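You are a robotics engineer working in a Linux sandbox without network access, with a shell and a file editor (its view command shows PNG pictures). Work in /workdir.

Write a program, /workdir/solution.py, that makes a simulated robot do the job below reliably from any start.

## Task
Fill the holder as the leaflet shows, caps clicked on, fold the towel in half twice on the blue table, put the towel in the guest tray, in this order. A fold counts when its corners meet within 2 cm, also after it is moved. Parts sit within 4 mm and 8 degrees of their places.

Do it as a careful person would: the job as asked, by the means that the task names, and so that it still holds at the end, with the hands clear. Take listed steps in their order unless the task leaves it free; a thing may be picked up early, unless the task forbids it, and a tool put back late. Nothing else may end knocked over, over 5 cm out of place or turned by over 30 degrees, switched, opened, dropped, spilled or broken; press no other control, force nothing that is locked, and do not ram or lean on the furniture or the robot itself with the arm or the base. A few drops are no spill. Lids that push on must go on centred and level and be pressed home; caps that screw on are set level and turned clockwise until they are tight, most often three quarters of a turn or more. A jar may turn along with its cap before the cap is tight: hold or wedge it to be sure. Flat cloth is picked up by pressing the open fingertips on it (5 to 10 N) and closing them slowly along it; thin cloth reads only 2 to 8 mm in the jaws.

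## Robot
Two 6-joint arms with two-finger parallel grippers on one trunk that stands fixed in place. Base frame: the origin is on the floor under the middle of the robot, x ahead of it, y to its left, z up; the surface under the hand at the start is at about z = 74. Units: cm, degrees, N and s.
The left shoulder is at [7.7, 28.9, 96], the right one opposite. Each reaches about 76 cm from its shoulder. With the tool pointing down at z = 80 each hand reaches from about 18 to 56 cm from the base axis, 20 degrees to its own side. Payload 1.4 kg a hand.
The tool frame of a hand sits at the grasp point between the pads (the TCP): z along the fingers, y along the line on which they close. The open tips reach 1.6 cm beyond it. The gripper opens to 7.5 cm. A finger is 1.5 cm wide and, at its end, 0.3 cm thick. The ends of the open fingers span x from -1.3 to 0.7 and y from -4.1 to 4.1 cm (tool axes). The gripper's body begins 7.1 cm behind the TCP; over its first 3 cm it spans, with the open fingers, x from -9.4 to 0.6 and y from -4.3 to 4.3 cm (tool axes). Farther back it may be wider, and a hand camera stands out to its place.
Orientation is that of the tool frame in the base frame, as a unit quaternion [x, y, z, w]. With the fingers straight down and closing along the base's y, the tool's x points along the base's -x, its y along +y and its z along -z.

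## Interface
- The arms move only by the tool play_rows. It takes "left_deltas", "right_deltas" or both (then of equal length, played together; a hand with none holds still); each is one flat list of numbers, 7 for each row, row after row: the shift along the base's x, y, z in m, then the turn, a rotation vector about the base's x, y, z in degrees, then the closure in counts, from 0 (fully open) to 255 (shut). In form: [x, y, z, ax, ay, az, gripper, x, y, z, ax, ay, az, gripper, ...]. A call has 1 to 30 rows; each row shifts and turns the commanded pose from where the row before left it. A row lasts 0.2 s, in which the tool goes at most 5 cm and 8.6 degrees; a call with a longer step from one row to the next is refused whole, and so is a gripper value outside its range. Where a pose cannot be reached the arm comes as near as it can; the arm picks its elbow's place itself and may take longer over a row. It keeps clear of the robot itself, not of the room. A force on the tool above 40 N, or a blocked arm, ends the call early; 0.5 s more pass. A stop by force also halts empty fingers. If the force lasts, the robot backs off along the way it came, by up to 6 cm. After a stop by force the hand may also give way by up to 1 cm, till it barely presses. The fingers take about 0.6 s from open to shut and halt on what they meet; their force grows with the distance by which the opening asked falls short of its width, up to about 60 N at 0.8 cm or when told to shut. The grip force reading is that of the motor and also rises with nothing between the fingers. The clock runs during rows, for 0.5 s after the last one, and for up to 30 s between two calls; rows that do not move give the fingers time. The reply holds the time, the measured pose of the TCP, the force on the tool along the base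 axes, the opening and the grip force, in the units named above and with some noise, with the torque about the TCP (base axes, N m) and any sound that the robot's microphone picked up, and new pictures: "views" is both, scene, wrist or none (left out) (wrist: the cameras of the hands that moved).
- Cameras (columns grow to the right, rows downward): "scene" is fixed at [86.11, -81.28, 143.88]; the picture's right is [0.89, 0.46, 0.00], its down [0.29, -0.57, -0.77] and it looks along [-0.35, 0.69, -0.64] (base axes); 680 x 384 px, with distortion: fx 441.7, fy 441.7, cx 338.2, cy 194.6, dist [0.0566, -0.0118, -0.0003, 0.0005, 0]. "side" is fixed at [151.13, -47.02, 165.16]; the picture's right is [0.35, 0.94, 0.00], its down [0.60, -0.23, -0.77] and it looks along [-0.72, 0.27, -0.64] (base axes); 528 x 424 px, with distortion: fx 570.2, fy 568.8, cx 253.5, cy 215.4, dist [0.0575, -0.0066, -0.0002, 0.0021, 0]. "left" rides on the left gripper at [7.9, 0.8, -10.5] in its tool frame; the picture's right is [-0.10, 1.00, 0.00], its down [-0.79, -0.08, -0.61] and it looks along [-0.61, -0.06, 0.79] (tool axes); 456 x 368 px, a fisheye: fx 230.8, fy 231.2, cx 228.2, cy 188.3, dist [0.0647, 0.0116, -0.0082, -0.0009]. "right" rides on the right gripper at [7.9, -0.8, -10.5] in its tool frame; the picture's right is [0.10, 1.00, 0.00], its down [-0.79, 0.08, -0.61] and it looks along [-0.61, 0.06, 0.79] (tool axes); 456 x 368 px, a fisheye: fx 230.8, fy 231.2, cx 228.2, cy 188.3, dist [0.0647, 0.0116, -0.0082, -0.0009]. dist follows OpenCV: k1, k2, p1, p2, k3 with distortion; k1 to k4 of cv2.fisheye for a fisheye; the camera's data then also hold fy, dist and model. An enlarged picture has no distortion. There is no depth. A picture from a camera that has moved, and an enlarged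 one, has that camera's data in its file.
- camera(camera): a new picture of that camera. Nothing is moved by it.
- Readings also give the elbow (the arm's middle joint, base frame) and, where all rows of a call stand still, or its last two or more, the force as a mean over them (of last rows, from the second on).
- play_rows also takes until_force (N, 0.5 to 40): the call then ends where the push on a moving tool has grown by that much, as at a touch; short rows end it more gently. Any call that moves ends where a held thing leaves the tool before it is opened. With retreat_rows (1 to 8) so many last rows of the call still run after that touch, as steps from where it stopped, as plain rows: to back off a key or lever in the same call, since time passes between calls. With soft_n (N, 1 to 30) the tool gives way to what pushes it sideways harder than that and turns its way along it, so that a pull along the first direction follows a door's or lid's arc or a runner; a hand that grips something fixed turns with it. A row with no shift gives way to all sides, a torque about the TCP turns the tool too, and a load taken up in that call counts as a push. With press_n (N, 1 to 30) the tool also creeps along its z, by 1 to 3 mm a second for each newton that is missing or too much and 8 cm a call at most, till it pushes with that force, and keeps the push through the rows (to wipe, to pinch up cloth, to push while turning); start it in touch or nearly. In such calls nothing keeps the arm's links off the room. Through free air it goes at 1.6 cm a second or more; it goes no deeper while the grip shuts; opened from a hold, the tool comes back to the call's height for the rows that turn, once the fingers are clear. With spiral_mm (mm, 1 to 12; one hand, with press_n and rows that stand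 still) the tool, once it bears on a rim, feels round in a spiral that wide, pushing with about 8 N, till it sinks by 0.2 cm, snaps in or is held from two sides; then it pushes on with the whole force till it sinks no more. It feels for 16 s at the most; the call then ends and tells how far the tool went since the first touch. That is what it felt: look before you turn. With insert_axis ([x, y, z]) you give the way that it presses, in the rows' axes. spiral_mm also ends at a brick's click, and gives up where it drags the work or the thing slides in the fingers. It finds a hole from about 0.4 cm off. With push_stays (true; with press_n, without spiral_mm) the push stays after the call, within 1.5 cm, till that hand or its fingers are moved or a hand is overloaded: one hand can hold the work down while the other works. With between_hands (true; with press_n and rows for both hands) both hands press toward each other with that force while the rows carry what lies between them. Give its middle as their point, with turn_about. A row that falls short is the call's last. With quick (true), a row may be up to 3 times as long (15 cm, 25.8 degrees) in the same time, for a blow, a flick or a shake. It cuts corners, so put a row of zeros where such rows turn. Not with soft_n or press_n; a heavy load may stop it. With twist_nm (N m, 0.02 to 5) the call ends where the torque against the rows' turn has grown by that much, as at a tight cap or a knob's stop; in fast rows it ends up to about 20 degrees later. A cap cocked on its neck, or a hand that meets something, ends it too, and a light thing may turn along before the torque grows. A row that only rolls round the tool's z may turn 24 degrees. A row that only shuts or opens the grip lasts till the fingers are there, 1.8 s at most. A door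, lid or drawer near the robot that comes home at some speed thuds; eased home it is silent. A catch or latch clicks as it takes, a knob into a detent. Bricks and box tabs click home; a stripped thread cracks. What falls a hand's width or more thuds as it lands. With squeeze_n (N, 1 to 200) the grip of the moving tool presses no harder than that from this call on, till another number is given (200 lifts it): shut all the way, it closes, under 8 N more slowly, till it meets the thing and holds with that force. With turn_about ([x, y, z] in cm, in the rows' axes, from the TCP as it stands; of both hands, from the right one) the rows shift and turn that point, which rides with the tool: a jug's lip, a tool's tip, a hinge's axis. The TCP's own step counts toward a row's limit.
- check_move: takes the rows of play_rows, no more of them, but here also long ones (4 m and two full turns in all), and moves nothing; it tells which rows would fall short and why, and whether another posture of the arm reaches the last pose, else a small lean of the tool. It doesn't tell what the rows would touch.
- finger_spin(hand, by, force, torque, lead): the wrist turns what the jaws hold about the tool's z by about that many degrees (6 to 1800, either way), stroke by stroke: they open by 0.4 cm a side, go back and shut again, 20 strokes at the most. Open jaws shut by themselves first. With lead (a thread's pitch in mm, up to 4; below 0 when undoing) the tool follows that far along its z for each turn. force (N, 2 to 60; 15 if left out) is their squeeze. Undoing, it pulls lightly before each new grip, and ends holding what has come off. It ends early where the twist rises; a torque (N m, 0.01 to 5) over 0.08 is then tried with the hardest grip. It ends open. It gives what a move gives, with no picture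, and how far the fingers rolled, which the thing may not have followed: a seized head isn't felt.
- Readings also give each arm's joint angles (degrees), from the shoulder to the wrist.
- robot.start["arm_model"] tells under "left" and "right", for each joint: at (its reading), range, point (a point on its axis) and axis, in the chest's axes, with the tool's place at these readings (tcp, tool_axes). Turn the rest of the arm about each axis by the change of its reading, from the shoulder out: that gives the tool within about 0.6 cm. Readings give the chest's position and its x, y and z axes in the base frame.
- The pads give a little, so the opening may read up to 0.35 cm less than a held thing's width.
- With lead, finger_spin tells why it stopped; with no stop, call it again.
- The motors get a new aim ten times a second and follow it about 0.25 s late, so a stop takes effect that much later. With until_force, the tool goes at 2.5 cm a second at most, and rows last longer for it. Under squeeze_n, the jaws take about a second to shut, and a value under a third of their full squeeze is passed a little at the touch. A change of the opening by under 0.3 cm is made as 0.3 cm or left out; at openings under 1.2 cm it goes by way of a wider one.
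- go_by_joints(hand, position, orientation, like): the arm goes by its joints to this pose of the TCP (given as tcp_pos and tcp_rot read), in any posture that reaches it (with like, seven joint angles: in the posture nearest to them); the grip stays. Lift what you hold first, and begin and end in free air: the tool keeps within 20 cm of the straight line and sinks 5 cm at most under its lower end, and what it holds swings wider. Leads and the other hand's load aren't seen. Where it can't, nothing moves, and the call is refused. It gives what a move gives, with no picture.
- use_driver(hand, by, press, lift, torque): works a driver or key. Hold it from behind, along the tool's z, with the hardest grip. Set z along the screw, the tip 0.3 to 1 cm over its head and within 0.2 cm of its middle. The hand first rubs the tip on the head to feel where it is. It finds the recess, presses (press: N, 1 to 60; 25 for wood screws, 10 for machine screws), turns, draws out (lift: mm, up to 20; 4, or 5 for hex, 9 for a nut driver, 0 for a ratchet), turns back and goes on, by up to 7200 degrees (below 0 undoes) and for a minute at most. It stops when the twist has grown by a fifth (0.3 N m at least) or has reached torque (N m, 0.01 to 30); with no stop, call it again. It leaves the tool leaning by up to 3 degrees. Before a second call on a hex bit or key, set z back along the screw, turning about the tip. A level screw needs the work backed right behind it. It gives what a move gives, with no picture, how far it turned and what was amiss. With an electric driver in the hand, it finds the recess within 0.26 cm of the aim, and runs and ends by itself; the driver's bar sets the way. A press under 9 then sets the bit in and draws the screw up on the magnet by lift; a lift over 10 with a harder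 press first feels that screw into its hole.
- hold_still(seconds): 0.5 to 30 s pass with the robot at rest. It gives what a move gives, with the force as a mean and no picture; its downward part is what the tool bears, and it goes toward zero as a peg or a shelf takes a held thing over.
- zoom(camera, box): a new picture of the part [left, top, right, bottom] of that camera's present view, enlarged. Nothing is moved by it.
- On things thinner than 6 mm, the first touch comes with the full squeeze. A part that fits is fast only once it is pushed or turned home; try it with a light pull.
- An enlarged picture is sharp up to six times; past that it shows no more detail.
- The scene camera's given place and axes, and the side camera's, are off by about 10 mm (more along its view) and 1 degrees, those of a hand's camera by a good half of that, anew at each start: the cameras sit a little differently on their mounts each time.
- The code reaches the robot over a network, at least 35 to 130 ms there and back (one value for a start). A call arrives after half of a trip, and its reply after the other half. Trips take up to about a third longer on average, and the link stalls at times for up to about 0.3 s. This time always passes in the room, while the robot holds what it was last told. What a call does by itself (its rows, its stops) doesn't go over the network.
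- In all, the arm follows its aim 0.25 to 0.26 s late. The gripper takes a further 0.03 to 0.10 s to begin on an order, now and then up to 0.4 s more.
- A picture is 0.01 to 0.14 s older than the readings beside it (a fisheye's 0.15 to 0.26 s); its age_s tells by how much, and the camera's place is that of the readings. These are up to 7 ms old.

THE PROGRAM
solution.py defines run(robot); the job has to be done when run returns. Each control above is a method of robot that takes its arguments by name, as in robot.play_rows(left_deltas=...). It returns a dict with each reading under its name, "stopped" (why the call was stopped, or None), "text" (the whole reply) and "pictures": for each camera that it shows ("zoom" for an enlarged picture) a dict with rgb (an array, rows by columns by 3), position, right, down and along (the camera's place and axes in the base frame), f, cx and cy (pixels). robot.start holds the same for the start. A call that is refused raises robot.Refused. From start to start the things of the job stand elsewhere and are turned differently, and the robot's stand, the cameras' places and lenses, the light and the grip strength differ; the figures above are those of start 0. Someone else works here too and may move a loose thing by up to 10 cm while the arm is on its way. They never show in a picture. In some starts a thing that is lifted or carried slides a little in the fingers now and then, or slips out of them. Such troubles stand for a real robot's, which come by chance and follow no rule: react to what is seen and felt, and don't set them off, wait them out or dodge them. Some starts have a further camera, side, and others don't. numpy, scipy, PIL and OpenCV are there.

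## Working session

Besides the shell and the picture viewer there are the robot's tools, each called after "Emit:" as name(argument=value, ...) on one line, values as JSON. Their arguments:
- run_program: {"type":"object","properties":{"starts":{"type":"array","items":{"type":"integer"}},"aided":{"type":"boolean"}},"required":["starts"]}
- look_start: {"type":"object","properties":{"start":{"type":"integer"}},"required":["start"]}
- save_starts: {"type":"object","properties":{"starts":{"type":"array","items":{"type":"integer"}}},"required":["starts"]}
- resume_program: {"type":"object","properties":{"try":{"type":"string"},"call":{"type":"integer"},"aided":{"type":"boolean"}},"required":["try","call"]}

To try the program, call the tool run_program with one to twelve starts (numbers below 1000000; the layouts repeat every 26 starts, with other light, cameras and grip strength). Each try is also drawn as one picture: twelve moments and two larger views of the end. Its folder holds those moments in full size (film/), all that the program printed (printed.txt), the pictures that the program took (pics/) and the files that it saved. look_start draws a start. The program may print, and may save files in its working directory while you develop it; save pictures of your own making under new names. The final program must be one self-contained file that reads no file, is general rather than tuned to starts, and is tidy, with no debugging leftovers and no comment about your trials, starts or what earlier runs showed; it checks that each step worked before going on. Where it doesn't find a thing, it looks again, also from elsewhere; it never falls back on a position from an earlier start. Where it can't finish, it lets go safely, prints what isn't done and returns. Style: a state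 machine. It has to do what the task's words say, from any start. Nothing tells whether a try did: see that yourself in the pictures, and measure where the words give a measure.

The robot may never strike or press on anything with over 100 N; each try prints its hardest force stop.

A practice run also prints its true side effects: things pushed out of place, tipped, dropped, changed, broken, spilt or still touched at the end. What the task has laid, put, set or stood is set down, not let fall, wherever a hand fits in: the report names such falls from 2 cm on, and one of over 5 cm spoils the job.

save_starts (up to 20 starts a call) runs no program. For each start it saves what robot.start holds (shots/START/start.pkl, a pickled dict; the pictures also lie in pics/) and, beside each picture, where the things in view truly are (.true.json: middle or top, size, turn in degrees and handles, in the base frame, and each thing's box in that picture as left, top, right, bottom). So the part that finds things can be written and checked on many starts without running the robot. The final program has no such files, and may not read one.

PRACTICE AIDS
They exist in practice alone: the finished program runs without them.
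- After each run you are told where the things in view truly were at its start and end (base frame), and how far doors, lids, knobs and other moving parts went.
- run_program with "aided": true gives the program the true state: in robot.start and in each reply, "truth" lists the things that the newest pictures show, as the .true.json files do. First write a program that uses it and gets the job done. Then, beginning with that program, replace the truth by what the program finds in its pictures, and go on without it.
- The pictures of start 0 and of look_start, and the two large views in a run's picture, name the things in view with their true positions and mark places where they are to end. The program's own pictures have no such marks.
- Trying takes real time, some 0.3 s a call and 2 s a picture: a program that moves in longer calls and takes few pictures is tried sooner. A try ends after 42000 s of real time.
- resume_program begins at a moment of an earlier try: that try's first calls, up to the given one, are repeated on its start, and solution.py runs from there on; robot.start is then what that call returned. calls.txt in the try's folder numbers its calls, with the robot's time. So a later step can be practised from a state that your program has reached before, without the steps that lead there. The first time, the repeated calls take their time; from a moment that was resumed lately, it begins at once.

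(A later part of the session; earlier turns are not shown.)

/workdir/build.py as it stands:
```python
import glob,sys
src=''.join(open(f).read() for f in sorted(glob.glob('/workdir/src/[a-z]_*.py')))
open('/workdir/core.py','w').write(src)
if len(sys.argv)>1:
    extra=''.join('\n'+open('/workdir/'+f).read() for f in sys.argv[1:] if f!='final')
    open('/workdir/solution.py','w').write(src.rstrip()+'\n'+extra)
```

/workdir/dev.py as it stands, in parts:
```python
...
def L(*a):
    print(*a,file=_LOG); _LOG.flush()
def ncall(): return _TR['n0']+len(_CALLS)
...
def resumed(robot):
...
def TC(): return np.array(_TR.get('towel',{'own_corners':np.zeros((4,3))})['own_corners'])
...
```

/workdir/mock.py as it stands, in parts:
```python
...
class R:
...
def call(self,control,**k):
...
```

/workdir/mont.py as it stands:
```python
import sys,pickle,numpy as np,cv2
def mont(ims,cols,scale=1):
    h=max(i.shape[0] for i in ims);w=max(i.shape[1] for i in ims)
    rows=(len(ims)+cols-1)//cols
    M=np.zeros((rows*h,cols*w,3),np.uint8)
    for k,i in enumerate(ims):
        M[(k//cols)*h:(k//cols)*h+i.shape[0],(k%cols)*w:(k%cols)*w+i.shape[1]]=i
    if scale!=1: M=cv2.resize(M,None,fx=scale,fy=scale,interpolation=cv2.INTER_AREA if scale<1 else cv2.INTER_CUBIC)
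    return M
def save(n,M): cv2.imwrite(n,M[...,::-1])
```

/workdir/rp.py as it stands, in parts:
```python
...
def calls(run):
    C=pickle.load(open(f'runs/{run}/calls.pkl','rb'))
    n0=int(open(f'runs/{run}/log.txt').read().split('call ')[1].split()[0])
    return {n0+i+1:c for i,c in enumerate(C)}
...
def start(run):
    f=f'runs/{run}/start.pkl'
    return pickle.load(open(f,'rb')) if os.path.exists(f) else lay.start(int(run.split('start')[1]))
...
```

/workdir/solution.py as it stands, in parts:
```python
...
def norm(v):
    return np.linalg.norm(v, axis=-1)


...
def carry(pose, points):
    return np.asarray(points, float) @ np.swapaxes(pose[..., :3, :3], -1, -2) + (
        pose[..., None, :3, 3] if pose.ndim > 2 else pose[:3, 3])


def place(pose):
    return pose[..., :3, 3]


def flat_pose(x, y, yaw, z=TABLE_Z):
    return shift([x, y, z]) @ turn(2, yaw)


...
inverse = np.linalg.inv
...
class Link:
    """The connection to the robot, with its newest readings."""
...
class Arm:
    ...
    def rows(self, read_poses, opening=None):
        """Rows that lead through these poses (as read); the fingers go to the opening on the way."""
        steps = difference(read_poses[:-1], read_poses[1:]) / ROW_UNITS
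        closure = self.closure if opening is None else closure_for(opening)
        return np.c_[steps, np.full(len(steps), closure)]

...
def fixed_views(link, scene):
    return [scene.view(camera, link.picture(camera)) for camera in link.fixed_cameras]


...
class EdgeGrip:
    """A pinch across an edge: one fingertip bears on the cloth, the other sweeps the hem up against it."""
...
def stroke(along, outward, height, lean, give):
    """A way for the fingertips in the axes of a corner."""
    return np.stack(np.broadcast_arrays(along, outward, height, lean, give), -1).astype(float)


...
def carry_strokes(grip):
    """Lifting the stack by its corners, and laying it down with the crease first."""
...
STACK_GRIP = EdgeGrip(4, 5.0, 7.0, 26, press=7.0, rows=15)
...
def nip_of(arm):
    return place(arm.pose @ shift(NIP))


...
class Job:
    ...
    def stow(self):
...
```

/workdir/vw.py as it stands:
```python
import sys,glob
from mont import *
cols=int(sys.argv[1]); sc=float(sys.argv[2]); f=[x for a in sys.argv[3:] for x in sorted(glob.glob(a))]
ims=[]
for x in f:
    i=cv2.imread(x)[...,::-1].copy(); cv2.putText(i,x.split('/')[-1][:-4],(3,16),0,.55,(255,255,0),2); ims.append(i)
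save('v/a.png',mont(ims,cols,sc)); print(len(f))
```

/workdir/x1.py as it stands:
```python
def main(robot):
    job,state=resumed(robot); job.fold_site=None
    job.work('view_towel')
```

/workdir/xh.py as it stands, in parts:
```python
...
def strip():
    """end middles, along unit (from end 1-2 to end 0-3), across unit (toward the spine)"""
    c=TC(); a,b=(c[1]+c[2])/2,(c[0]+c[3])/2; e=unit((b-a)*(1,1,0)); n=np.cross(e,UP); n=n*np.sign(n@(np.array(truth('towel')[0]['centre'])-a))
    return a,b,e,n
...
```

```bash
cd /workdir && cat src/g_towel.py; cat x2.py; cat mock2.py; cat tl lw; cat variants.txt resume.txt
```

```text
# ---------------------------------------------------------------------------------------------
# Seeing the towel
# ---------------------------------------------------------------------------------------------

LONG, SHORT = 39.5, 26.0
DIAGONAL = np.hypot(LONG, SHORT)
LAYER = 0.7
CELL = 0.25
# The least score of a corner that lies flat.
FLAT = 0.68
# How far from a corner the long edge is pinched.
INSET = 1.8
BANDS = np.array([0.15, 0.45, 0.9])


def disc(radius):
    return cv2.getStructuringElement(cv2.MORPH_ELLIPSE, (2 * round(radius / CELL) + 1,) * 2)


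def corner_plan(side):
    """A square tip of cloth on the bare table, with a white stripe that runs beside its short edge."""
    def band(sign):
        return np.r_[grid(np.arange(1, 7.5), sign * BANDS), grid(-sign * BANDS, [-1, -2, -3, -4, -8.5, -9.5])]

    plan = [(np.array([[0.5, -0.5], [0.5, -1], [1, -0.5]]), {YELLOW: 0.1, TABLE: -0.1}),
            (band(-1), {YELLOW: 0.35, TABLE: -0.35}), (band(1), {YELLOW: -0.35, TABLE: 0.35}),
            (grid([0.9, 1.8, 2.7, 3.6], -np.linspace(4.4, 7.9, 8)), {WHITE: 0.6, OTHER: 0.6, TABLE: -0.3})]
    return [(points * (1, side), worth) for points, worth in plan]


class Corner:
    """A corner that lies flat. Its x runs along the short edge; side is 1 if the cloth lies right of that."""

    def __init__(self, pose, side, score=0.0):
        self.pose, self.side, self.score = pose, side, score
        self.point, self.heading = place(pose), azimuth(pose[..., :3, 0])

    @classmethod
    def pair(cls, middle, length=LONG):
        """The left and the right end of an edge."""
        return [cls(middle @ shift([0, side * length / 2, 0]), side) for side in (1, -1)]

    def moved(self, along, outward):
        return Corner(self.pose @ shift([along, self.side * outward, 0]), self.side)

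    def points_to(self, point):
        """By how many degrees its long edge misses a point."""
        return abs(wrap(azimuth(point - self.point) - self.heading + 90 * self.side))

    def hem(self, facing):
        """Axes for a pinch across the short edge (0), or across the long one by a hand that faces left (1) or right (-1)."""
        return Corner(self.pose @ shift([0, -self.side * INSET, 0]) @ turn(2, 90 * facing), facing) if facing else self

    def frames(self, stroke):
        """Frames for the fingertips from rows of: way along the short edge, way outward, height and lean."""
        return self.pose[..., None, :, :] @ shift(stroke[:, :3] * (1, self.side, 1)) @ turn(0, -self.side * stroke[:, 3])

    def fitted(self, views, layers=1, reach=2.5, swing=12):
        z, template = TABLE_Z + LAYER * (layers - 0.5), corner_plan(self.side)
        plan, _ = match_plan(views, z, template, self.point, reach, self.heading + np.arange(-swing, swing + 1, 4), 0.3)
        plan, score = match_plan(views, z, template, plan, 0.5, plan[2] + np.arange(-4, 5), 0.1)
        return Corner(flat_pose(*plan), self.side, score)


def edge_between(left, right):
    """The middle of the edge between two corners, with x square to it."""
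    return flat_pose(*(left.point + right.point)[:2] / 2, azimuth(left.point - right.point) - 90)


class Tip:
    """A place where the towel's outline juts out: perhaps one of its corners."""

    def __init__(self, footprint, point, fill):
        self.point, self.fill = at_height(point, TABLE_Z), fill
        self.outward = azimuth(point - footprint.points[norm(footprint.points - point) < 5].mean(0))
        guesses = [Corner(flat_pose(*point[:2], self.outward - 135 * side), side) for side in (1, -1)]
        self.corner = max((guess.fitted(footprint.views, 1, 1.5, 20) for guess in guesses), key=lambda corner: corner.score)
        self.striped = footprint.stripe(self.corner, 6.0)

    @property
    def flat(self):
        return self.corner.score > FLAT and self.striped > 0.6 and self.fill > 0.25

    @property
    def likeness(self):
        """How much it looks like a corner, from 0 to 1."""
        return 1.0 if self.flat else np.clip((0.4 - self.fill) * 4, 0, 0.6) + 0.2 * max(self.striped, 0)


class Footprint:
    """The towel from above, as the part of a plane that all pictures show covered by it."""

    def __init__(self, views, around, z):
        axis = np.arange(-45, 45, CELL)
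        self.views, self.cells = views, grid(axis + around[0], axis + around[1], [z]).reshape(len(axis), len(axis), 3)
        labels = np.array([view.label_at(self.cells) for view in views])
        sights, bare = (labels < DARK).sum(0), np.isin(labels, (TABLE, BROWN)).any(0)
        yellow = ((labels == YELLOW).sum(0) > 0.4 * sights) & ~bare
        yellow = cv2.morphologyEx(yellow.astype(np.uint8), cv2.MORPH_OPEN, disc(0.25))
        cloth = cv2.morphologyEx(yellow, cv2.MORPH_CLOSE, disc(2.0)) & ~bare
        count, parts, stats, _ = cv2.connectedComponentsWithStats(cloth)
        self.mask = ndimage.binary_fill_holes(parts == (1 + stats[1:, 4].argmax() if count > 1 else -1))
        self.white = np.isin(labels, (WHITE, OTHER)).sum(0) > 0.4 * sights
        self.points = self.cells[self.mask]
        self.area = len(self.points) * CELL ** 2
        self.hidden = self.cells[(cv2.dilate(self.mask.astype(np.uint8), disc(1.5)) > 0) & (sights == 0)]

    @property
    def middle(self):
        return at_height(self.points.mean(0), TABLE_Z)

    def tips(self):
        fills = cv2.filter2D(self.mask.astype(np.float32), -1, disc(4) / disc(4).sum())
        outline = max(cv2.findContours(self.mask.astype(np.uint8), cv2.RETR_EXTERNAL, cv2.CHAIN_APPROX_NONE)[0], key=len)
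        columns, rows = outline[:, 0].T
        fills = ndimage.gaussian_filter1d(fills[rows, columns], 1.5, mode='wrap')
        jutting = (fills == ndimage.minimum_filter1d(fills, 25, mode='wrap')) & (fills < 0.42)
        return [Tip(self, point, fill) for point, fill in zip(self.cells[rows, columns][jutting], fills[jutting])]

    def box(self, heading):
        """The tightest rectangle round it: the middle of its near side, its depth and length; and the towel's least depth."""
        frames = turn(2, heading + np.arange(-44, 45, 0.5))
        frame = frames[np.ptp(carry(inverse(frames), self.points[::3]), axis=1)[:, :2].prod(1).argmin()]
        ahead, aside, _ = carry(inverse(frame), self.points).T
        counts, borders = np.histogram(aside, 6, (aside.min() + 2, aside.max() - 2))
        near = frame @ shift([ahead.min(), (aside.min() + aside.max()) / 2, TABLE_Z])
        return near, np.ptp(ahead), np.ptp(aside), counts.min() * CELL ** 2 / (borders[1] - borders[0])

    def still_there(self, view):
        core = self.cells[cv2.erode(self.mask.astype(np.uint8), disc(1.0)) > 0]
        labels = view.label_at(core)
        return np.sum(labels == TABLE) < 0.05 * np.sum(labels < DARK) + 100

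    def stripe(self, corner, distance):
        """How plainly a white stripe meets a corner's long edge at about this distance from it."""
        aside = np.arange(-4, 4.1, 0.4)
        lines = carry(corner.pose, grid(np.arange(-0.5, 9, CELL), -corner.side * (distance + aside), [0]))
        index = tuple(np.round((lines - self.cells[0, 0])[:, :2] / CELL).astype(int).clip(0, len(self.cells) - 1).T)
        cloth, white = (layer[index].reshape(-1, len(aside)) for layer in (self.mask, self.white))
        inward = np.cumsum(cloth, 0) * CELL
        whiteness = (cloth & white & (inward > 0.5) & (inward <= 4.5)).sum(0) * CELL / 4
        return whiteness[abs(aside) < 1.7].max() - np.median(whiteness)

    def promise(self, *tips):
        """How well the towel is likely to hang from two tips: best from the ends of a long edge that lies on top."""
        span = norm(tips[0].point - tips[1].point)
        value = (min(span, 44) - 38) / 10 + (tips[0].likeness + tips[1].likeness) / 2
        for tip, other in (tips, tips[::-1]):
            if tip.flat and tip.corner.points_to(other.point) < 18 and span < LONG + 1.5:
                side = tip.corner.side
                edge = Corner(flat_pose(*tip.point[:2], azimuth(other.point - tip.point) + 90 * side), side)
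                return value + np.clip(3 * (self.stripe(edge, LONG / 2 - 0.5) - 0.3), -0.6, 1.5 * other.likeness)
        return value


def survey_towel(arms, around, layers):
    """Looks down on the towel from two places, and again wherever its outline is hidden."""
    aside = arms[0].scene.table[:3, 0] * (9 if layers < 4 else 3)
    in_tray = arms[0].scene.within_tray(around) > 3
    views, targets = fixed_views(arms[0].link, arms[0].scene) if in_tray else [], [around - aside, around + aside]
    for _ in range(3):
        for target in targets:
            views += look_with_either(arms, target, 0.0, 2.0)
        footprint = Footprint(views or fixed_views(arms[0].link, arms[0].scene), around, around[2] + LAYER * layers / 2)
        if footprint.area < 100:
            around, views = spot_towel(arms), []
            targets = [around - aside, around + aside]
        elif len(footprint.hidden) * CELL ** 2 > 3:
            targets = footprint.hidden[np.argsort(footprint.hidden @ aside)[[0, -1]]]
        else:
            break
    if footprint.area < 100:
        raise Trouble('the towel is not to be seen')
    return footprint


def fixed_views(link, scene):
    return [scene.view(camera, link.picture(camera)) for camera in link.fixed_cameras]


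def look_at_tray(arms):
    scene = arms[0].scene
    views = look_with_either(arms, place(scene.tray), 0.0, 2.0) + fixed_views(arms[0].link, scene)
    if not scene.find_tray(views, place(scene.tray), 14):
        raise Trouble('the tray is not to be seen')


def spot_towel(arms):
    """Where the fixed cameras show the towel."""
    link, scene = arms[0].link, arms[0].scene
    footprint = Footprint(fixed_views(link, scene), carry(scene.holder, [0, -15, 0]), TABLE_Z + 1)
    if footprint.area < 20:
        raise Trouble('the towel is not to be seen')
    return footprint.middle


_rng=np.random.default_rng(_START)
def oblique(arm,corner,name,layers):
    for row in ([3.5,-1,10,10,EASY],[1,7,8,15,EASY]):
        c=Course.along(arm,7,(corner,np.array([row],float)))
        if np.isfinite(c.cost):
            arm.rise(); arm.travel(c.poses()[0],7.5); v=arm.look(); corner=corner.fitted([v],layers,3) if row[1]<0 else corner; keep(name,corner,v)
    L('  ## STACK',name,'score %.2f'%corner.score,local(corner,40)); return corner
def variant():
    global STACK_GRIP,LIFT_STACK,LAY_STACK
    v=dict(along=_rng.choice([3.5,5.5]),h=_rng.choice([1.3,2.8]),sq=_rng.choice([12,200]),lean=_rng.choice([26,36]))
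    STACK_GRIP=EdgeGrip(4,v['along'],7.0,v['lean'],7.0,squeeze=int(v['sq'])); STACK_GRIP.leans[1]=28
    LIFT_STACK,LAY_STACK=carry_strokes(STACK_GRIP); LAY_STACK[-1,2]=v['h']; L('  ## VARIANT',{k:float(x) for k,x in v.items()})
def cycle(job,corner,home):
    variant()
    c=cheapest(Course.along(arm,7,(corner,LIFT_STACK),(home,LAY_STACK),leans=corner.side*LEANS) for arm in job.arms); arm,P=c.arm,c.poses(); n=len(LIFT_STACK)
    arm.other.park(); take_hold(Pinch(arm,STACK_GRIP,corner,P)); sweep({arm:P[2:n+1]}); arm.look(); L('  ## hang gap',arm.gap,arm.reading('finger_force'),(TC()-nip_of(arm))[:,2].round(1))
    sweep({arm:P[n+1:]},2); L('  ## laid',local(home,30)); release([arm],4.0)
    return arm,oblique(arm,home,'cycle',4)
def pat(arm,corner):
    deep=sorted(y for _,y,_ in local(corner,40).values())[1]-0.1
    rows=stroke(1.5,[2,2,deep,2,2],[5,.15,.15,.15,5],0,8); c=Course.along(arm,1,(corner,rows)); P=c.poses()
    arm.line(raised(P[0],3),opening=0.0); arm.line(P[0]); arm.approach(raised(P[1],1)); arm.line(P[1],.7); arm.line(P[2],.5); L('  ## patting',round(deep,1),'nip',(carry(inverse(corner.pose),nip_of(arm))*(1,corner.side,1)).round(1),local(corner,40))
    arm.line(P[3],1); arm.rise(); L('  ## patted',local(corner,40)); return oblique(arm,corner,'pat',4)
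_stow=Job.stow
def stow(job):
    global STACK_GRIP,LIFT_STACK,LAY_STACK
    home=corner=job.ends[1]; L('== cycles call',ncall(),'real %.0f'%(_tm.time()-_T0)); _snap(job,'stow')
    spread=lambda:norm((TC()[:,None]-TC())[...,:2]).max()
    try:
        arm=cheapest(Course.along(arm,7,(corner,LIFT_STACK)) for arm in job.arms).arm; arm.other.park(); corner=oblique(arm,corner,'folded',4)
        for k in range(4):
            if spread()>4.5 or _tm.time()-_T0>_CAP+500: break
            arm,corner=cycle(job,corner,home); job.ends[1]=corner
        if spread()<4.5: job.ends[1]=pat(arm,corner)
    except Trouble as e:
        L('   TROUBLE in cycles',e)
        if any(map(holds_cloth,job.arms)): raise
    if spread()>4.5: return undo(job)
    variant(); return _stow(job)
Job.stow=stow
def undo(job):
    global STRIP_GRIP,SHEET_GRIP
    if _tm.time()-_T0>_CAP+300: job.withdraw(); return None
    L('== undo call',ncall(),'real %.0f'%(_tm.time()-_T0)); old=STRIP_GRIP,SHEET_GRIP; mode=int(_rng.integers(2)); f=job.look_at_towel(); up=.5*(job.scene.within_tray(f.middle)>0)
    STRIP_GRIP=SHEET_GRIP=EdgeGrip(1,2.0,4.0,12,1.0,0.5,1.4+up) if mode else EdgeGrip(0,2.0,3.0,0,2.0,-1.5,1.2+up); L('  ## UNDO mode',mode)
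    job.tips=[min(f.tips(),key=lambda t:norm(t.point-job.ends[1].point))]; job.folds=job.tries=0; job.unfoldings=[]
    try: return job.shake_out()
    finally: STRIP_GRIP,SHEET_GRIP=old
_finish=Job.finish
def finish(job):
    corner=job.ends[1]; arm=min(job.arms,key=lambda a:norm(place(a.pose)-corner.point)); oblique(arm,corner,'tray',4.7)
    return undo(job)
Job.finish=finish
import sys; src=open('/workdir/mock.py').read().replace("G['run'](R())",'''
G['keep']=lambda *a:None; G['_TR']['view']=None; G['look_at_tray']=lambda a:None; G['fixed_views']=lambda *a:[]; G['Scene'].tray_moved=lambda *a:False
job,state=G['resumed'](R()); job.link.readings['left_finger_force']=job.link.readings['right_finger_force']=30
site,side=job.fold_site=G['folding_site'](job.arms); print(job.fold_lengthwise())
job.ends=G['Corner'].pair(site)[::side]; print(job.fold_across())
G['TC']=lambda:np.tile(job.ends[1].point,(4,1)); G['Job'].look_at_towel=lambda s:s.towel
print(job.stow()); print(job.finish()); job.tips=job.towel.tips(); print(job.spread_out())
'''); exec(src)
#!/usr/bin/env python3
"""compact towel log: tl RUN [from] [to]"""
import sys,re,glob
a=[int(x) for x in sys.argv[2:]]+[0,9999][len(sys.argv)-2:]
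for r in sorted(glob.glob('/workdir/runs/%s*/log.txt'%sys.argv[1]) if '_' not in sys.argv[1] else ['/workdir/runs/%s/log.txt'%sys.argv[1]]):
    print('\n###',r.split('/')[3],end=''); n=0; on=False
    for l in open(r):
        if l[0].isdigit(): n=int(l.split()[0])
        if '== inspect' in l or '== shift_towel' in l or '## view' in l: on=True
        if not a[0]<=n<=a[1] or not (on or 'Error' in l): continue
        l=re.sub(r' +',' ',l.strip()).replace('left','L').replace('right','R').replace("'",'').replace(', ',',')
        if '## view' in l: print('\n%d'%n,'A'+l.split()[3],'open',l.split('open ')[1].split()[0],end=' ')
        elif '## tips' in l: print('['+' '.join(('%s'%c if float(d)<2 else 'x')+'*'*(float(s)>.68 and float(f)>.25 and float(w)>.6) for c,d,s,f,w in re.findall(r'\((c\d):([\d.]+),([-\d.]+),([\d.]+),([-\d.]+)',l))+']',end=' ')
        elif '## released' in l:
            d=[float(x) for x in re.search(r'd03,12 (\S+) (\S+) 01,23 (\S+) (\S+) 02,13 (\S+) (\S+)',l).groups()]
            if max(d[:2])<5: print('| REL',d[:2] if d[2]>10 else d,end=' ')
        elif 'pinch ##' in l: w=l.split(); print('|',w[2]+w[4],w[7],w[9],end=' ')
        elif '##' in l: print('|',l.replace('## ','').replace('look_at_corner','look').replace('score ','').replace('[ ','[').replace('. ',' '),end=' ')
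        elif 'TROUBLE' in l or 'Error' in l: print('|',l[:70],end=' ')
print()
#!/bin/bash
# lw RUN from to [width]
awk -v a=$2 -v b=$3 '$1+0>=a && $1+0>0{p=1} $1+0>b{exit} p{print}' runs/$1/log.txt | grep -v "approach \[" | sed "s/{'squeeze_n.*1\]}//; s/{'press_n.*1\]}//; s/look_with_either>//; s/>pass_through//; s/the commanded.*//" | cut -c1-${4:-190}
dict(mode='n',inset=3,lean2=5)
058_start107/snap/396.pkl
```

```bash
cd /workdir && ./lw 064_start168 343 375 230; ls runs/064_start168/o* | head -50
```

```text
343 camera right _look2>look>picture
  ## view area 259 views 2 -> stow [[29.9, -7.9, 74.8], [30.3, -8.1, 75.5], [30.6, -6.8, 76.4], [30.1, -7.6, 74.3]] open 0.27 d03,12 0.4 1.3 01,23 0.4 0.9 02,13 1.3 0.5
  ## box [13.3 20.4 12.7] tray -39.3
== stow call 343 real 1087
344 t558 look_at>travel 16  r [ 54.69 -39.76  91.04] F[-2.6  0.9  0. ] gap 7.46/0.1 
345 camera right _look2>look>picture
346 camera side look_at_tray>fixed_views>picture
347 camera scene look_at_tray>fixed_views>picture
348 t564 hover>travel 19  r [32.7  -7.81 86.42] F[1.6 0.4 0.3] gap 6.96/0.1 
349 camera right _look2>look>picture
      sight_corner ## right score 1.00 moved [-0.5  0.1 -1. ] {0: [-0.0, -0.9, 0.8], 1: [0.4, -0.8, 1.5], 2: [0.3, -2.1, 2.4], 3: [0.1, -1.2, 0.3]} 
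350 t566 take_hold>hover>line 4  r [33.8  -6.84 81.16] F[-0.1  0.   0.7] gap 6.96/0.1 
351 t567 take_hold>hover>approach 4  r [33.71 -6.63 78.9 ] F[ 0.4 -0.2 -0.1] gap 6.96/0.1 
352 t569 take_stack>take_hold>take_hold 6 {'squeeze_n': 200} r [33.7  -6.96 76.92] F[0.3 2.  4.6] gap 6.94/0.1 
353 t572 take_stack>take_hold>take_hold 16  r [33.49 -7.88 77.05] F[-1.   0.1  1.5] gap 2.65/1.2 stopped in row 11 (right hand): the force on the tool passed its limit at 4
354 t573 take_stack>take_hold>take_hold 1  r [33.74 -7.51 77.23] F[-0.9 -2.6  6.1] gap 0.98/49.6 
      nip_hem ## op 7.0 right calls 7 gap 0.98 49.6 stray [-0.   0.3] nip [ 5.1 -1.9  0.6] tilt 12 side -1 {0: [2.2, 0.2, 1.6], 1: [1.5, -0.4, 2.2], 2: [1.0, -1.7, 4.6], 3: [2.7, 0.1, 0.8]}
355 zoom side [174, 235, 266, 327] take_stack>sweep>film
356 t576 take_stack>sweep>sweep 13  r [39.93  7.77 98.72] F[-1.3 -1.5 -1.5] gap 0.95/47.6 
357 zoom side [133, 132, 281, 280] take_stack>sweep>film
358 t583 lay_stack>sweep>sweep 27  r [ 65.31 -39.84  97.73] F[-0.7  0.9 -0.7] gap 0.84/41.9 
359 zoom side [346, 195, 507, 356] lay_stack>sweep>film
360 camera right _look2>look>picture
361 camera side lay_stack>fixed_views>picture
362 camera scene lay_stack>fixed_views>picture
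363 t589 lay_stack>sweep>sweep 21  r [ 49.43 -36.99  78.47] F[ 0.  -0.1  2.5] gap 0.83/41.3 
364 zoom side [301, 276, 406, 382] lay_stack>sweep>film
365 t596 lay_stack>release>release 6  r [ 48.18 -36.75  77.66] F[0.2 0.6 1. ] gap 3.98/0.1 
366 t598 release>rise>line 9  r [ 47.93 -36.84  86.14] F[ 1.2 -0.8 -0.5] gap 3.97/0.0 
  ## released [[45.9, -34.1, 74.8], [45.7, -33.5, 75.8], [47.3, -32.8, 77.5], [47.7, -33.6, 74.8]] open 0.25 d03,12 1.9 1.7 01,23 0.6 0.9 02,13 1.9 2.0
      release 
== view_towel call 366 real 1362
367 camera side survey_towel>fixed_views>picture
368 camera scene survey_towel>fixed_views>picture
369 t599 rise>line 1  r [ 47.65 -36.94  86.43] F[0.2 0.5 0. ] gap 3.97/0.0 
370 t601 look_at>travel 6  r [ 54.69 -36.88  91.55] F[-1.2  0.3 -0.4] gap 7.47/0.0 
371 camera right _look2>look>picture
372 t602 look_at>travel 2  r [ 54.65 -42.95  91.58] F[ 1.6 -0.7  0.2] gap 7.47/0.1 
373 camera right _look2>look>picture
  ## view area 246 views 4 -> finish [[45.9, -34.1, 74.8], [45.7, -33.5, 75.8], [47.3, -32.8, 77.5], [47.7, -33.6, 74.8]] open 0.25 d03,12 1.9 1.7 01,23 0.6 0.9 02,13 1.9 2.0
  ## box [13.5 20.  12.3] tray 1.9
  ## FINISH real 1369 refolds 0 unfoldings 2 [[45.9, -34.1, 74.8], [45.7, -33.5, 75.8], [47.3, -32.8, 77.5], [47.7, -33.6, 74.8]] open 0.25 d03,12 1.9 1.7 01,23 0.6 0.9 02,13 1.9 2.0
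== view_towel call 373 real 1369
374 camera side survey_towel>fixed_views>picture
375 camera scene survey_towel>fixed_views>picture
runs/064_start168/o0291_wise_si.png
runs/064_start168/o0293_wise_si.png
runs/064_start168/o0295_wise_si.png
runs/064_start168/o0299_wise_si.png
runs/064_start168/o0303_wise_si.png
runs/064_start168/o0305_wise_si.png
runs/064_start168/o0324_ross_si.png
runs/064_start168/o0326_ross_si.png
runs/064_start168/o0329_ross_si.png
runs/064_start168/o0331_ross_si.png
runs/064_start168/o0334_ross_si.png
runs/064_start168/o0354_stow_si.png
runs/064_start168/o0356_stow_si.png
runs/064_start168/o0358_stow_si.png
runs/064_start168/o0363_stow_si.png
```

```bash
cd /workdir && python st.py 064 | awk '!s[$0]++'; grep -h "nip_hem ## op 7" runs/064_*/log.txt | cut -c1-200
```

```text
tart168 317 1: [-0.   0.5] [-0.1  0.9] len 39.5 2: [-0.2 -1.7  0.3] [-0.3 -1.4  0.8] [ 0.1 -1.3  1.5] [ 0.  -2.6  2.4] 3: [0.6 1.8 0.8] [0.  2.  1.8] [-0.8  0.5  3.5] 
tart170 753 1: [ 0.1 -0.3] [-0.1  0.8] len 39.7 2: [-0.2 -2.6  0.5] [-0.1 -2.6  1. ] [ 0.3 -2.1  1.6] [-0.  -3.4  2.2] 3: [-1.   2.   0.8] [-0.7  2.5  1.2] [-1.3  1.7  2.1] 
tart173 403 1: [ 0.7 -0.1] [-0.4  0.7] len 39.6 2: [-0.1 -1.8  0.3] [ 0.4 -1.7  0.9] [ 0.5 -1.5  1.5] [ 0.6 -3.2  2.5] 3: [0.3 1.  1. ] [0.7 1.3 1.5] [0.4 0.1 2.9] 
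tart173 559 1: [-1.1 -0.7] [0.5 0.2] len 39.5 2: [ 0.2 -0.9  0.3] [-1.  -1.6  0.9] [ 0.9 -0.9  1.9] [ 0.1 -2.7  1.8] 3: [-1.   0.7  1.4] [0.9 1.6 1.6] [-0.   0.2  2.4] 
tart175 406 1: [ 0.8 -0. ] [-1.3  1.1] len 39.7 2: [-0.1 -1.7  0.3] [ 0.5 -1.3  0.5] [ 0.3 -1.3  1.8] [ 0.6 -2.5  2.1] 3: [0.6 1.1 0.8] [0.2 1.2 2. ] [0.6 0.  2.7] 
tart175 595 1: [ 0.3 -0.2] [-0.9  0.9] len 39.7 2: [-0.1 -1.3  0.3] [ 0.  -1.5  0.8] [ 0.4 -1.3  1.7] [ 0.5 -2.6  2.5] 3: [0.4 1.1 0.8] [0.6 1.1 1.7] [0.8 0.3 2.9] 
tart178 378 1: [-0.2 -0.1] [0.  0.4] len 39.5 2: [-0.1 -1.2  0.4] [-0.2 -1.3  1. ] [ 1.1 -0.7  1.9] [ 0.7 -2.3  2.2] 3: [-0.4  0.5  1.3] [0.6 0.9 1.9] [ 0.3 -0.6  2.6] 
tart178 534 1: [ 0.3 -0.4] [-0.2  0.4] len 39.6 2: [-0.  -1.1  0.3] [ 0.3 -1.4  1. ] [ 1.6 -0.9  1.8] [ 0.9 -2.6  2.8] 3: [0.3 0.7 1.3] [1.9 0.5 2. ] [ 1.1 -0.9  3.3] 
tart180 372 1: [0.3 0.2] [-1.1  1.5] len 39.8 2: [ 0.  -1.3  0.3] [ 0.1 -1.   0.8] [ 0.1 -0.9  1.7] [ 0.7 -1.9  2.2] 3: [-0.6  2.   0.8] [-1.1  1.7  1.6] [-0.6  0.7  2.9] 
tart180 608 1: [0.7 0.3] [-0.7  1. ] len 39.7 2: [-0.  -1.4  0.3] [ 0.6 -1.1  0.8] [ 0.1 -1.2  1.3] [ 0.  -2.4  2.3] 3: [0.8 1.2 1.1] [0.2 0.8 1.7] [ 0.  -0.4  2.8] 
tart184 329 1: [ 0.1 -0. ] [-0.3  0.6] len 39.7 2: [-0.  -1.4  0.3] [-0.  -1.3  0.9] [ 0.2 -1.   1.4] [ 0.4 -2.2  2.6] 3: [0.2 1.1 1.1] [0.4 1.2 1.7] [0.6 0.5 2.9] 
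tart184 520 1: [ 0.4 -0. ] [-0.6  0.9] len 39.7 2: [-0.2 -1.8  0.3] [ 0.2 -1.6  0.9] [-0.2 -1.6  1.6] [-0.  -2.7  2.3] 3: [0.6 0.9 1.1] [0.3 1.1 1.9] [0.5 0.1 2.6] 
tart185 377 1: [-0.2  0.1] [0.  0.8] len 39.4 2: [-0.  -0.9  0.3] [-0.3 -0.8  0.8] [ 0.9 -0.4  1.7] [ 0.6 -1.9  2.3] 3: [-0.1  1.   0.9] [0.9 1.  2. ] [0.6 0.1 2.8] 
tart186 283 1: [-0.6 -0.3] [-0.   0.4] len 39.6 2: [-0.2 -1.   0.3] [-0.8 -1.3  1.1] [ 0.4 -1.9  2.3] [-0.5 -3.8  1.8] 3: [-0.5  0.8  1.5] [0.6 0.4 2.6] [-0.3 -0.9  2.4] 
tart189 328 1: [0.2 0. ] [-0.2  0.9] len 39.7 2: [-0.1 -1.7  0.3] [ 0.1 -1.6  0.8] [ 1.  -1.4  1.9] [ 0.5 -2.6  2.1] 3: [0.2 0.7 1.3] [1.1 0.9 2.6] [ 0.5 -0.3  3. ] 
tart191 410 1: [-0.   0.4] [-1.2  1.1] len 39.7 2: [-0.1 -1.4  0.3] [-0.1 -1.1  0.9] [ 1.1 -0.6  1.6] [ 1.6 -1.6  2.3] 3: [-0.   1.1  1.1] [0.9 1.1 1.7] [1.4 0.5 2.6] 
tart191 564 1: [ 0.2 -0. ] [-0.5  0.6] len 39.7 2: [-0.2 -1.8  0.3] [-0.  -2.   0.9] [-0.  -1.6  1.4] [-0.1 -3.3  2.3] 3: [0.2 0.9 1. ] [0.  1.3 1.5] [-0.1 -0.2  2.9] 
      nip_hem ## op 7.0 right calls 7 gap 0.98 49.6 stray [-0.   0.3] nip [ 5.1 -1.9  0.6] tilt 12 side -1 {0: [2.2, 0.2, 1.6], 1: [1.5, -0.4, 2.2], 2: [1.0, -1.7, 4.6], 3: [2.7, 0.1, 0.8]}
      nip_hem ## op 7.0 right calls 6 gap 0.9 59.5 stray [-0.2  0.2] nip [ 5.7 -4.   0.8] tilt 37 side -1 {0: [3.0, -3.2, 1.5], 1: [3.3, -3.1, 2.2], 2: [3.0, -2.7, 4.3], 3: [3.3, -3.2, 0.8]}
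      nip_hem ## op 7.0 right calls 6 gap 1.12 50.1 stray [-0.1  0.3] nip [ 5.5 -3.7  0.6] tilt 37 side -1 {0: [3.2, -2.0, 1.5], 1: [3.3, -1.9, 2.4], 2: [3.3, -1.6, 4.4], 3: [2.9, -2.2, 0.7]}
      nip_hem ## op 7.0 right calls 6 gap 1.12 50.9 stray [-0.1  0.2] nip [ 5.5 -3.7  0.5] tilt 37 side -1 {0: [3.2, -2.2, 4.1], 1: [3.8, -2.0, 0.5], 2: [2.9, -1.2, 2.6], 3: [4.2, -2.0, 2.1]}
      nip_hem ## op 7.0 right calls 7 gap 1.11 50.2 stray [0.1 0.2] nip [ 5.5 -2.5  1. ] tilt 14 side -1 {0: [3.1, -0.2, 0.3], 1: [2.0, -1.6, 5.2], 2: [2.3, 0.0, 2.1], 3: [3.9, -0.4, 1.0]}
      nip_hem ## op 7.0 right calls 7 gap 1.17 49.6 stray [0.  0.2] nip [ 5.5 -2.5  1.2] tilt 14 side -1 {0: [2.5, -0.9, 3.1], 1: [2.0, -1.1, 2.3], 2: [2.1, -1.0, 1.3], 3: [2.4, -2.6, 5.2]}
      nip_hem ## op 7.0 right calls 7 gap 1.13 51.0 stray [-0.   0.1] nip [ 5.4 -2.7  1.1] tilt 5 side -1 {0: [2.6, -2.0, 5.2], 1: [3.5, 0.4, 1.4], 2: [2.8, 0.6, 2.3], 3: [3.4, 0.1, 2.9]}
      nip_hem ## op 7.0 right calls 6 gap 1.19 50.8 stray [-0.   0.1] nip [ 4.8 -4.7  0.5] tilt 4 side -1 {0: [2.4, -1.9, 1.0], 1: [3.2, -3.9, 5.3], 2: [3.4, -2.2, 2.2], 3: [2.6, -1.6, 1.4]}
      nip_hem ## op 7.0 right calls 6 gap 0.99 51.9 stray [-0.1  0.1] nip [ 4.5 -4.3  0.3] tilt -4 side -1 {0: [2.6, -2.3, 1.9], 1: [2.0, -3.2, 5.3], 2: [2.4, -0.8, 2.3], 3: [3.0, -1.3, 1.8]}
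      nip_hem ## op 7.0 right calls 6 gap 1.15 54.9 stray [0.2 0. ] nip [ 4.3 -4.4  0.3] tilt -12 side -1 {0: [2.1, -1.9, 1.3], 1: [1.6, -1.4, 2.8], 2: [1.4, -4.1, 5.6], 3: [2.0, -1.8, 0.4]}
      nip_hem ## op 7.0 left calls 6 gap 1.15 51.2 stray [0.1 0. ] nip [ 6.2 -3.8  0.6] tilt 15 side -1 {0: [2.9, -1.0, 3.1], 1: [3.1, -1.0, 1.7], 2: [3.3, -1.3, 0.9], 3: [3.3, -3.0, 5.3]}
      nip_hem ## op 7.0 left calls 6 gap 1.15 50.8 stray [0.  0.1] nip [ 6.5 -3.6  0.7] tilt 15 side -1 {0: [3.0, -1.9, 1.6], 1: [2.7, -0.9, 2.7], 2: [2.4, -2.7, 4.9], 3: [2.5, -1.9, 0.8]}
      nip_hem ## op 7.0 right calls 6 gap 1.1 55.1 stray [-0.1  0. ] nip [ 5.1 -4.3  0.6] tilt 5 side -1 {0: [1.7, -2.2, 1.1], 1: [1.8, -3.4, 5.1], 2: [2.3, -2.1, 2.8], 3: [1.3, -1.8, 2.0]}
      nip_hem ## op 7.0 left calls 6 gap 1.12 49.9 stray [-0.1  0.1] nip [ 5.5 -3.5  0.5] tilt 29 side -1 {0: [1.8, -3.3, 3.8], 1: [2.9, -2.1, 0.4], 2: [2.7, -1.3, 2.0], 3: [2.6, -2.4, 4.3]}
      nip_hem ## op 7.0 right calls 7 gap 1.13 57.9 stray [-0.1  0.1] nip [ 5.7 -2.4  1.6] tilt 44 side -1 {0: [3.8, -0.8, 0.7], 1: [3.7, -1.3, 5.3], 2: [3.9, -1.6, 3.7], 3: [3.1, -1.4, 2.3]}
      nip_hem ## op 7.0 right calls 6 gap 1.14 56.2 stray [-0.1 -0. ] nip [ 5.8 -4.8  0.7] tilt 14 side -1 {0: [3.4, -3.3, 2.2], 1: [2.4, -2.9, 1.7], 2: [2.6, -3.2, 0.7], 3: [3.5, -3.6, 4.8]}
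      nip_hem ## op 7.0 right calls 6 gap 1.08 53.9 stray [-0. -0.] nip [ 5.2 -4.5  0.5] tilt 13 side -1 {0: [2.2, -2.6, 1.3], 1: [2.4, -1.8, 2.0], 2: [1.5, -3.4, 4.9], 3: [2.0, -3.1, 0.5]}
```

```bash
cd /workdir && python - <<'E'
import pickle
C=pickle.load(open('runs/064_start184/calls.pkl','rb'))
for i in (250,329,365,-5):
    r=C[i][2]
    while not [t for t in r.get('truth',[]) if 'towel' in t['name']]: i-=1; r=C[i][2]
    print(i,[t for t in r['truth'] if 'towel' in t['name']])
E
python vw.py 5 0.8 'runs/064_start168/o03[56]*' 'runs/064_start180/o04[0-2]*' 'runs/064_start170/o07[89]*'; ls runs/064_start180/o04[0-2]* runs/064_start170/o07[89]*
```

```text
250 [{'name': 'towel', 'centre': [36.1, 37.6, 74.9], 'corners': [[28.9, 52.4, 74.7], [36.1, 15.3, 74.3], [45.5, 21.5, 75.3], [39.7, 58.9, 74.3]], 'top_z': 77.2, 'own_corners': [[35.9, 44.0, 74.3], [36.1, 15.3, 74.3], [32.6, 25.0, 75.5], [39.7, 58.9, 74.3]], 'lies_open': 0.57}]
329 [{'name': 'towel', 'centre': [39.2, 27.0, 74.6], 'corners': [[33.6, 47.2, 74.3], [32.7, 7.5, 74.3], [45.4, 7.1, 75.0], [45.2, 47.0, 74.3]], 'top_z': 76.0, 'own_corners': [[33.3, 46.6, 75.5], [32.8, 7.5, 74.9], [32.7, 7.5, 74.3], [33.6, 47.2, 74.3]], 'lies_open': 0.51}]
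365 [{'name': 'towel', 'centre': [40.7, 26.7, 90.9], 'corners': [[33.9, 27.6, 84.8], [34.4, 24.0, 84.2], [47.3, 24.2, 99.0], [46.3, 29.8, 82.7]], 'top_z': 101.0, 'own_corners': [[36.4, 23.9, 98.8], [36.3, 24.0, 97.3], [36.2, 24.5, 96.5], [36.8, 25.7, 101.0]], 'lies_open': 0.07}]
-5 [{'name': 'towel', 'centre': [45.3, -8.8, 75.7], 'corners': [[35.5, -2.6, 75.9], [35.9, -15.2, 76.7], [54.9, -15.4, 75.9], [55.2, -2.7, 75.9]], 'top_z': 77.7, 'own_corners': [[35.6, -2.9, 75.1], [35.5, -2.6, 75.9], [36.4, -2.9, 76.6], [36.6, -2.4, 74.8]], 'lies_open': 0.26}]
12
runs/064_start170/o0787_stow_si.png
runs/064_start170/o0789_stow_si.png
runs/064_start170/o0791_stow_si.png
runs/064_start170/o0796_stow_si.png
runs/064_start180/o0408_stow_si.png
runs/064_start180/o0410_stow_si.png
runs/064_start180/o0412_stow_si.png
runs/064_start180/o0417_stow_si.png
```

View /workdir/v/a.png

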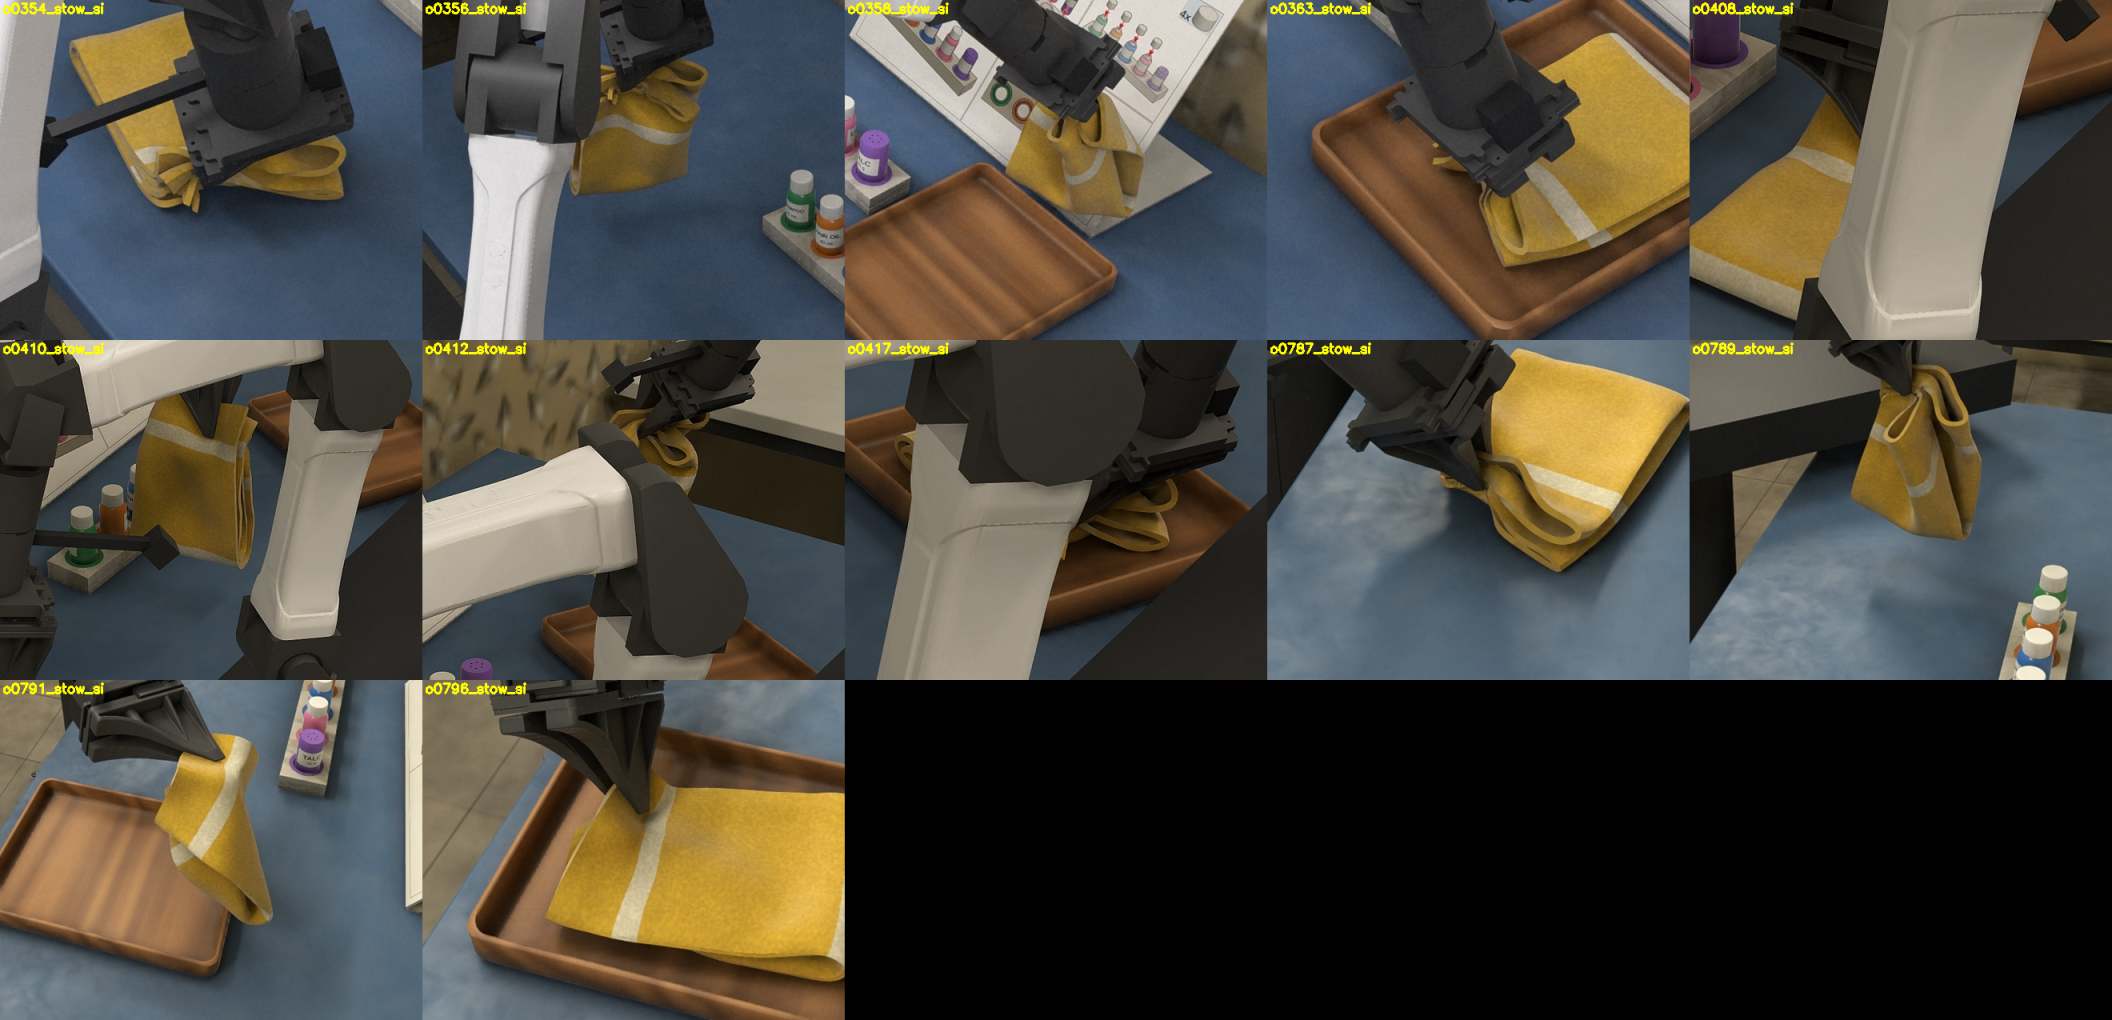

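```bash
cd /workdir && cat > x4.py <<'E'
def main(robot):
    global STACK_GRIP,LIFT_STACK,LAY_STACK
    job,state=resumed(robot)
    lines=open('/workdir/variants.txt').read().strip().split('\n'); mine=[l for l in lines if l.startswith(str(_START))][0]; lines.remove(mine)
    open('/workdir/variants.txt','w').write('\n'.join(lines)+'\n')
    v=dict(along=5,op=7,lean=26,press=7,clear=1.0,rest=.43,floor=-.3,chunk=0,lift=0,end=1.6,rows=15); mod=eval('dict(%s)'%mine[4:]); v.update(mod); L('  ## VARIANT',mod)
    g=STACK_GRIP=EdgeGrip(4,v['along'],v['op'],v['lean'],v['press'],v['clear'],v['floor'],v['rows']); g.gaps=np.linspace(v['op'],v['end'],v['rows'])
    leans=np.minimum(np.degrees(np.arcsin((v['rest']*4/(g.gaps+.3)).clip(0,1))),v['lean']); g.lean=leans[-1]
    g.outer_finger=stroke(g.along,g.gaps-g.hem,v['floor']+v['lift']*((g.hem-1.5-g.gaps)/2).clip(0,1),leans,0)
    LIFT_STACK,LAY_STACK=carry_strokes(g); exec(v.get('code',''),globals())
    play=Link.play
    def chunked(self,rows,**k):
        (arm,R),=list(rows.items())[:1]
        if not (v['chunk'] and _sys._getframe(1).f_code.co_name=='take_hold' and len(R)>10): return play(self,rows,**k)
        for i in range(0,len(R),v['chunk']):
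            r=play(self,{arm:R[i:i+v['chunk']]}); L('    ## closing',arm.gap,nip_of(arm),TC().tolist())
            cv2.imwrite('z%04d.png'%ncall(),self.call('zoom',camera=arm.hand,box=[118,110,338,290])['pictures']['zoom']['rgb'][...,::-1])
            if r['stopped']: break
        return r
    Link.play=chunked
    job.stow(); arm=min(job.arms,key=lambda a:norm(place(a.pose)-place(job.scene.tray))); fixed_views(job.link,job.scene)
    c0=np.array([t for t in robot.start['truth'] if 'towel' in t['name']][0]['own_corners']); o=np.argsort(c0[:,2]); c=TC()[o]; side=job.ends[1].side
    G=flat_pose(*c[0,:2],job.open_side); q=carry(inverse(G),c)*(1,side,1)
    if (place(job.scene.tray)-c[0])@G[:3,0]<0: q[:,:2]*=-1
    print(mod,'b,c,d',*q[1:].round(1),[l[16:60] for l in open('log.txt') if 'nip_hem' in l])
E
printf '168 chunk=2\n180 chunk=2\n170 chunk=2\n' > variants.txt
printf '064_start168/snap/343.pkl\n064_start180/snap/398.pkl\n064_start170/snap/777.pkl\n058_start107/snap/396.pkl\n' > resume.txt; ls runs/064_start168/snap/343.pkl runs/064_start180/snap/398.pkl runs/064_start170/snap/777.pkl
python build.py dev.py x1.py; timeout 500 python mock2.py 058_start107 396 | tail; python build.py dev.py x4.py; python -c "import ast;ast.parse(open('solution.py').read())"; cat mock.py
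```

```text
runs/064_start168/snap/343.pkl
runs/064_start170/snap/777.pkl
runs/064_start180/snap/398.pkl
view_towel
view_towel
view_towel
Done: the holder is filled and the folded towel lies in the tray.
None
view_towel
"""kinematic dry run of solution.py from the snapshot in resume.txt:  python mock.py RUN CALL"""
import sys,os,pickle,runpy,numpy as np
run,n=sys.argv[1],int(sys.argv[2]); d='/workdir/runs/mock_'+run.split('_')[1]; os.makedirs(d,exist_ok=True)
C=pickle.load(open(f'/workdir/runs/{run}/calls.pkl','rb')); tr=[c[2]['truth'] for c in C if c[2].get('truth')][-1]
tr2=[c[2]['truth'] for c in pickle.load(open(f'/workdir/runs/{os.environ.get("TR",run)}/calls.pkl','rb')) if c[2].get('truth')][-1]
os.chdir(d); G=runpy.run_path('/workdir/solution.py'); G=G['run'].__globals__
class R:
    class Refused(Exception): pass
    start={**next(c[2] for c in C[:n][::-1] if 'left_tcp_pos' in c[2]),'truth':tr}
def call(self,control,**k):
    r=self.readings; out=dict(stopped=None,text='',time_s=0,truth=tr if len(G['_CALLS'])<int(os.environ.get('AT',0)) else tr2)
    for h in G['HANDS']:
        if h+'_deltas' in k:
            P=G['shift'](r[h+'_tcp_pos']); P[:3,:3]=G['Rotation'].from_quat(r[h+'_tcp_rot']).as_matrix()
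            rows=np.reshape(k[h+'_deltas'],(-1,7))
            assert (np.linalg.norm(rows[:,:3],axis=1)<=.05).all() and (np.linalg.norm(rows[:,3:6],axis=1)<=8.6).all(),'row too long'
            for row in rows: P=G['stepped'](P,row[:6]*G['ROW_UNITS'])
            lk=G['Linkage'](h); a=lk.solve(P)[0]; s=lk.side
            r[h+'_joint angles']=[-s*a[0],a[1],0,a[2]+90,a[3]+90,s*a[4]+90,s*a[5]]
            r[h+'_tcp_pos']=P[:3,3]; r[h+'_tcp_rot']=G['Rotation'].from_matrix(P[:3,:3]).as_quat(); r[h+'_finger_gap']=max(.4,7.5*(1-rows[-1,6]/255))
    return {**r,**out,'pictures':{}}
G['_call']=call; G['Arm'].look=lambda s:None; G['shot']=lambda *a,**k:None; G['zoomin']=G['zoomtip']=lambda *a,**k:None; G['_snap']=lambda *a:None
def _f(s,*a,**k): return G['Corner'](s.pose,s.side,1.0)
G['Corner'].fitted=_f; G['film']=lambda *a:None; G['release']=G['_release']; G['Footprint'].still_there=lambda *a:True
G['Job'].view_towel=lambda s:'finish'; G['holds_cloth']=lambda a:a.closure>250
G['run'](R())
```

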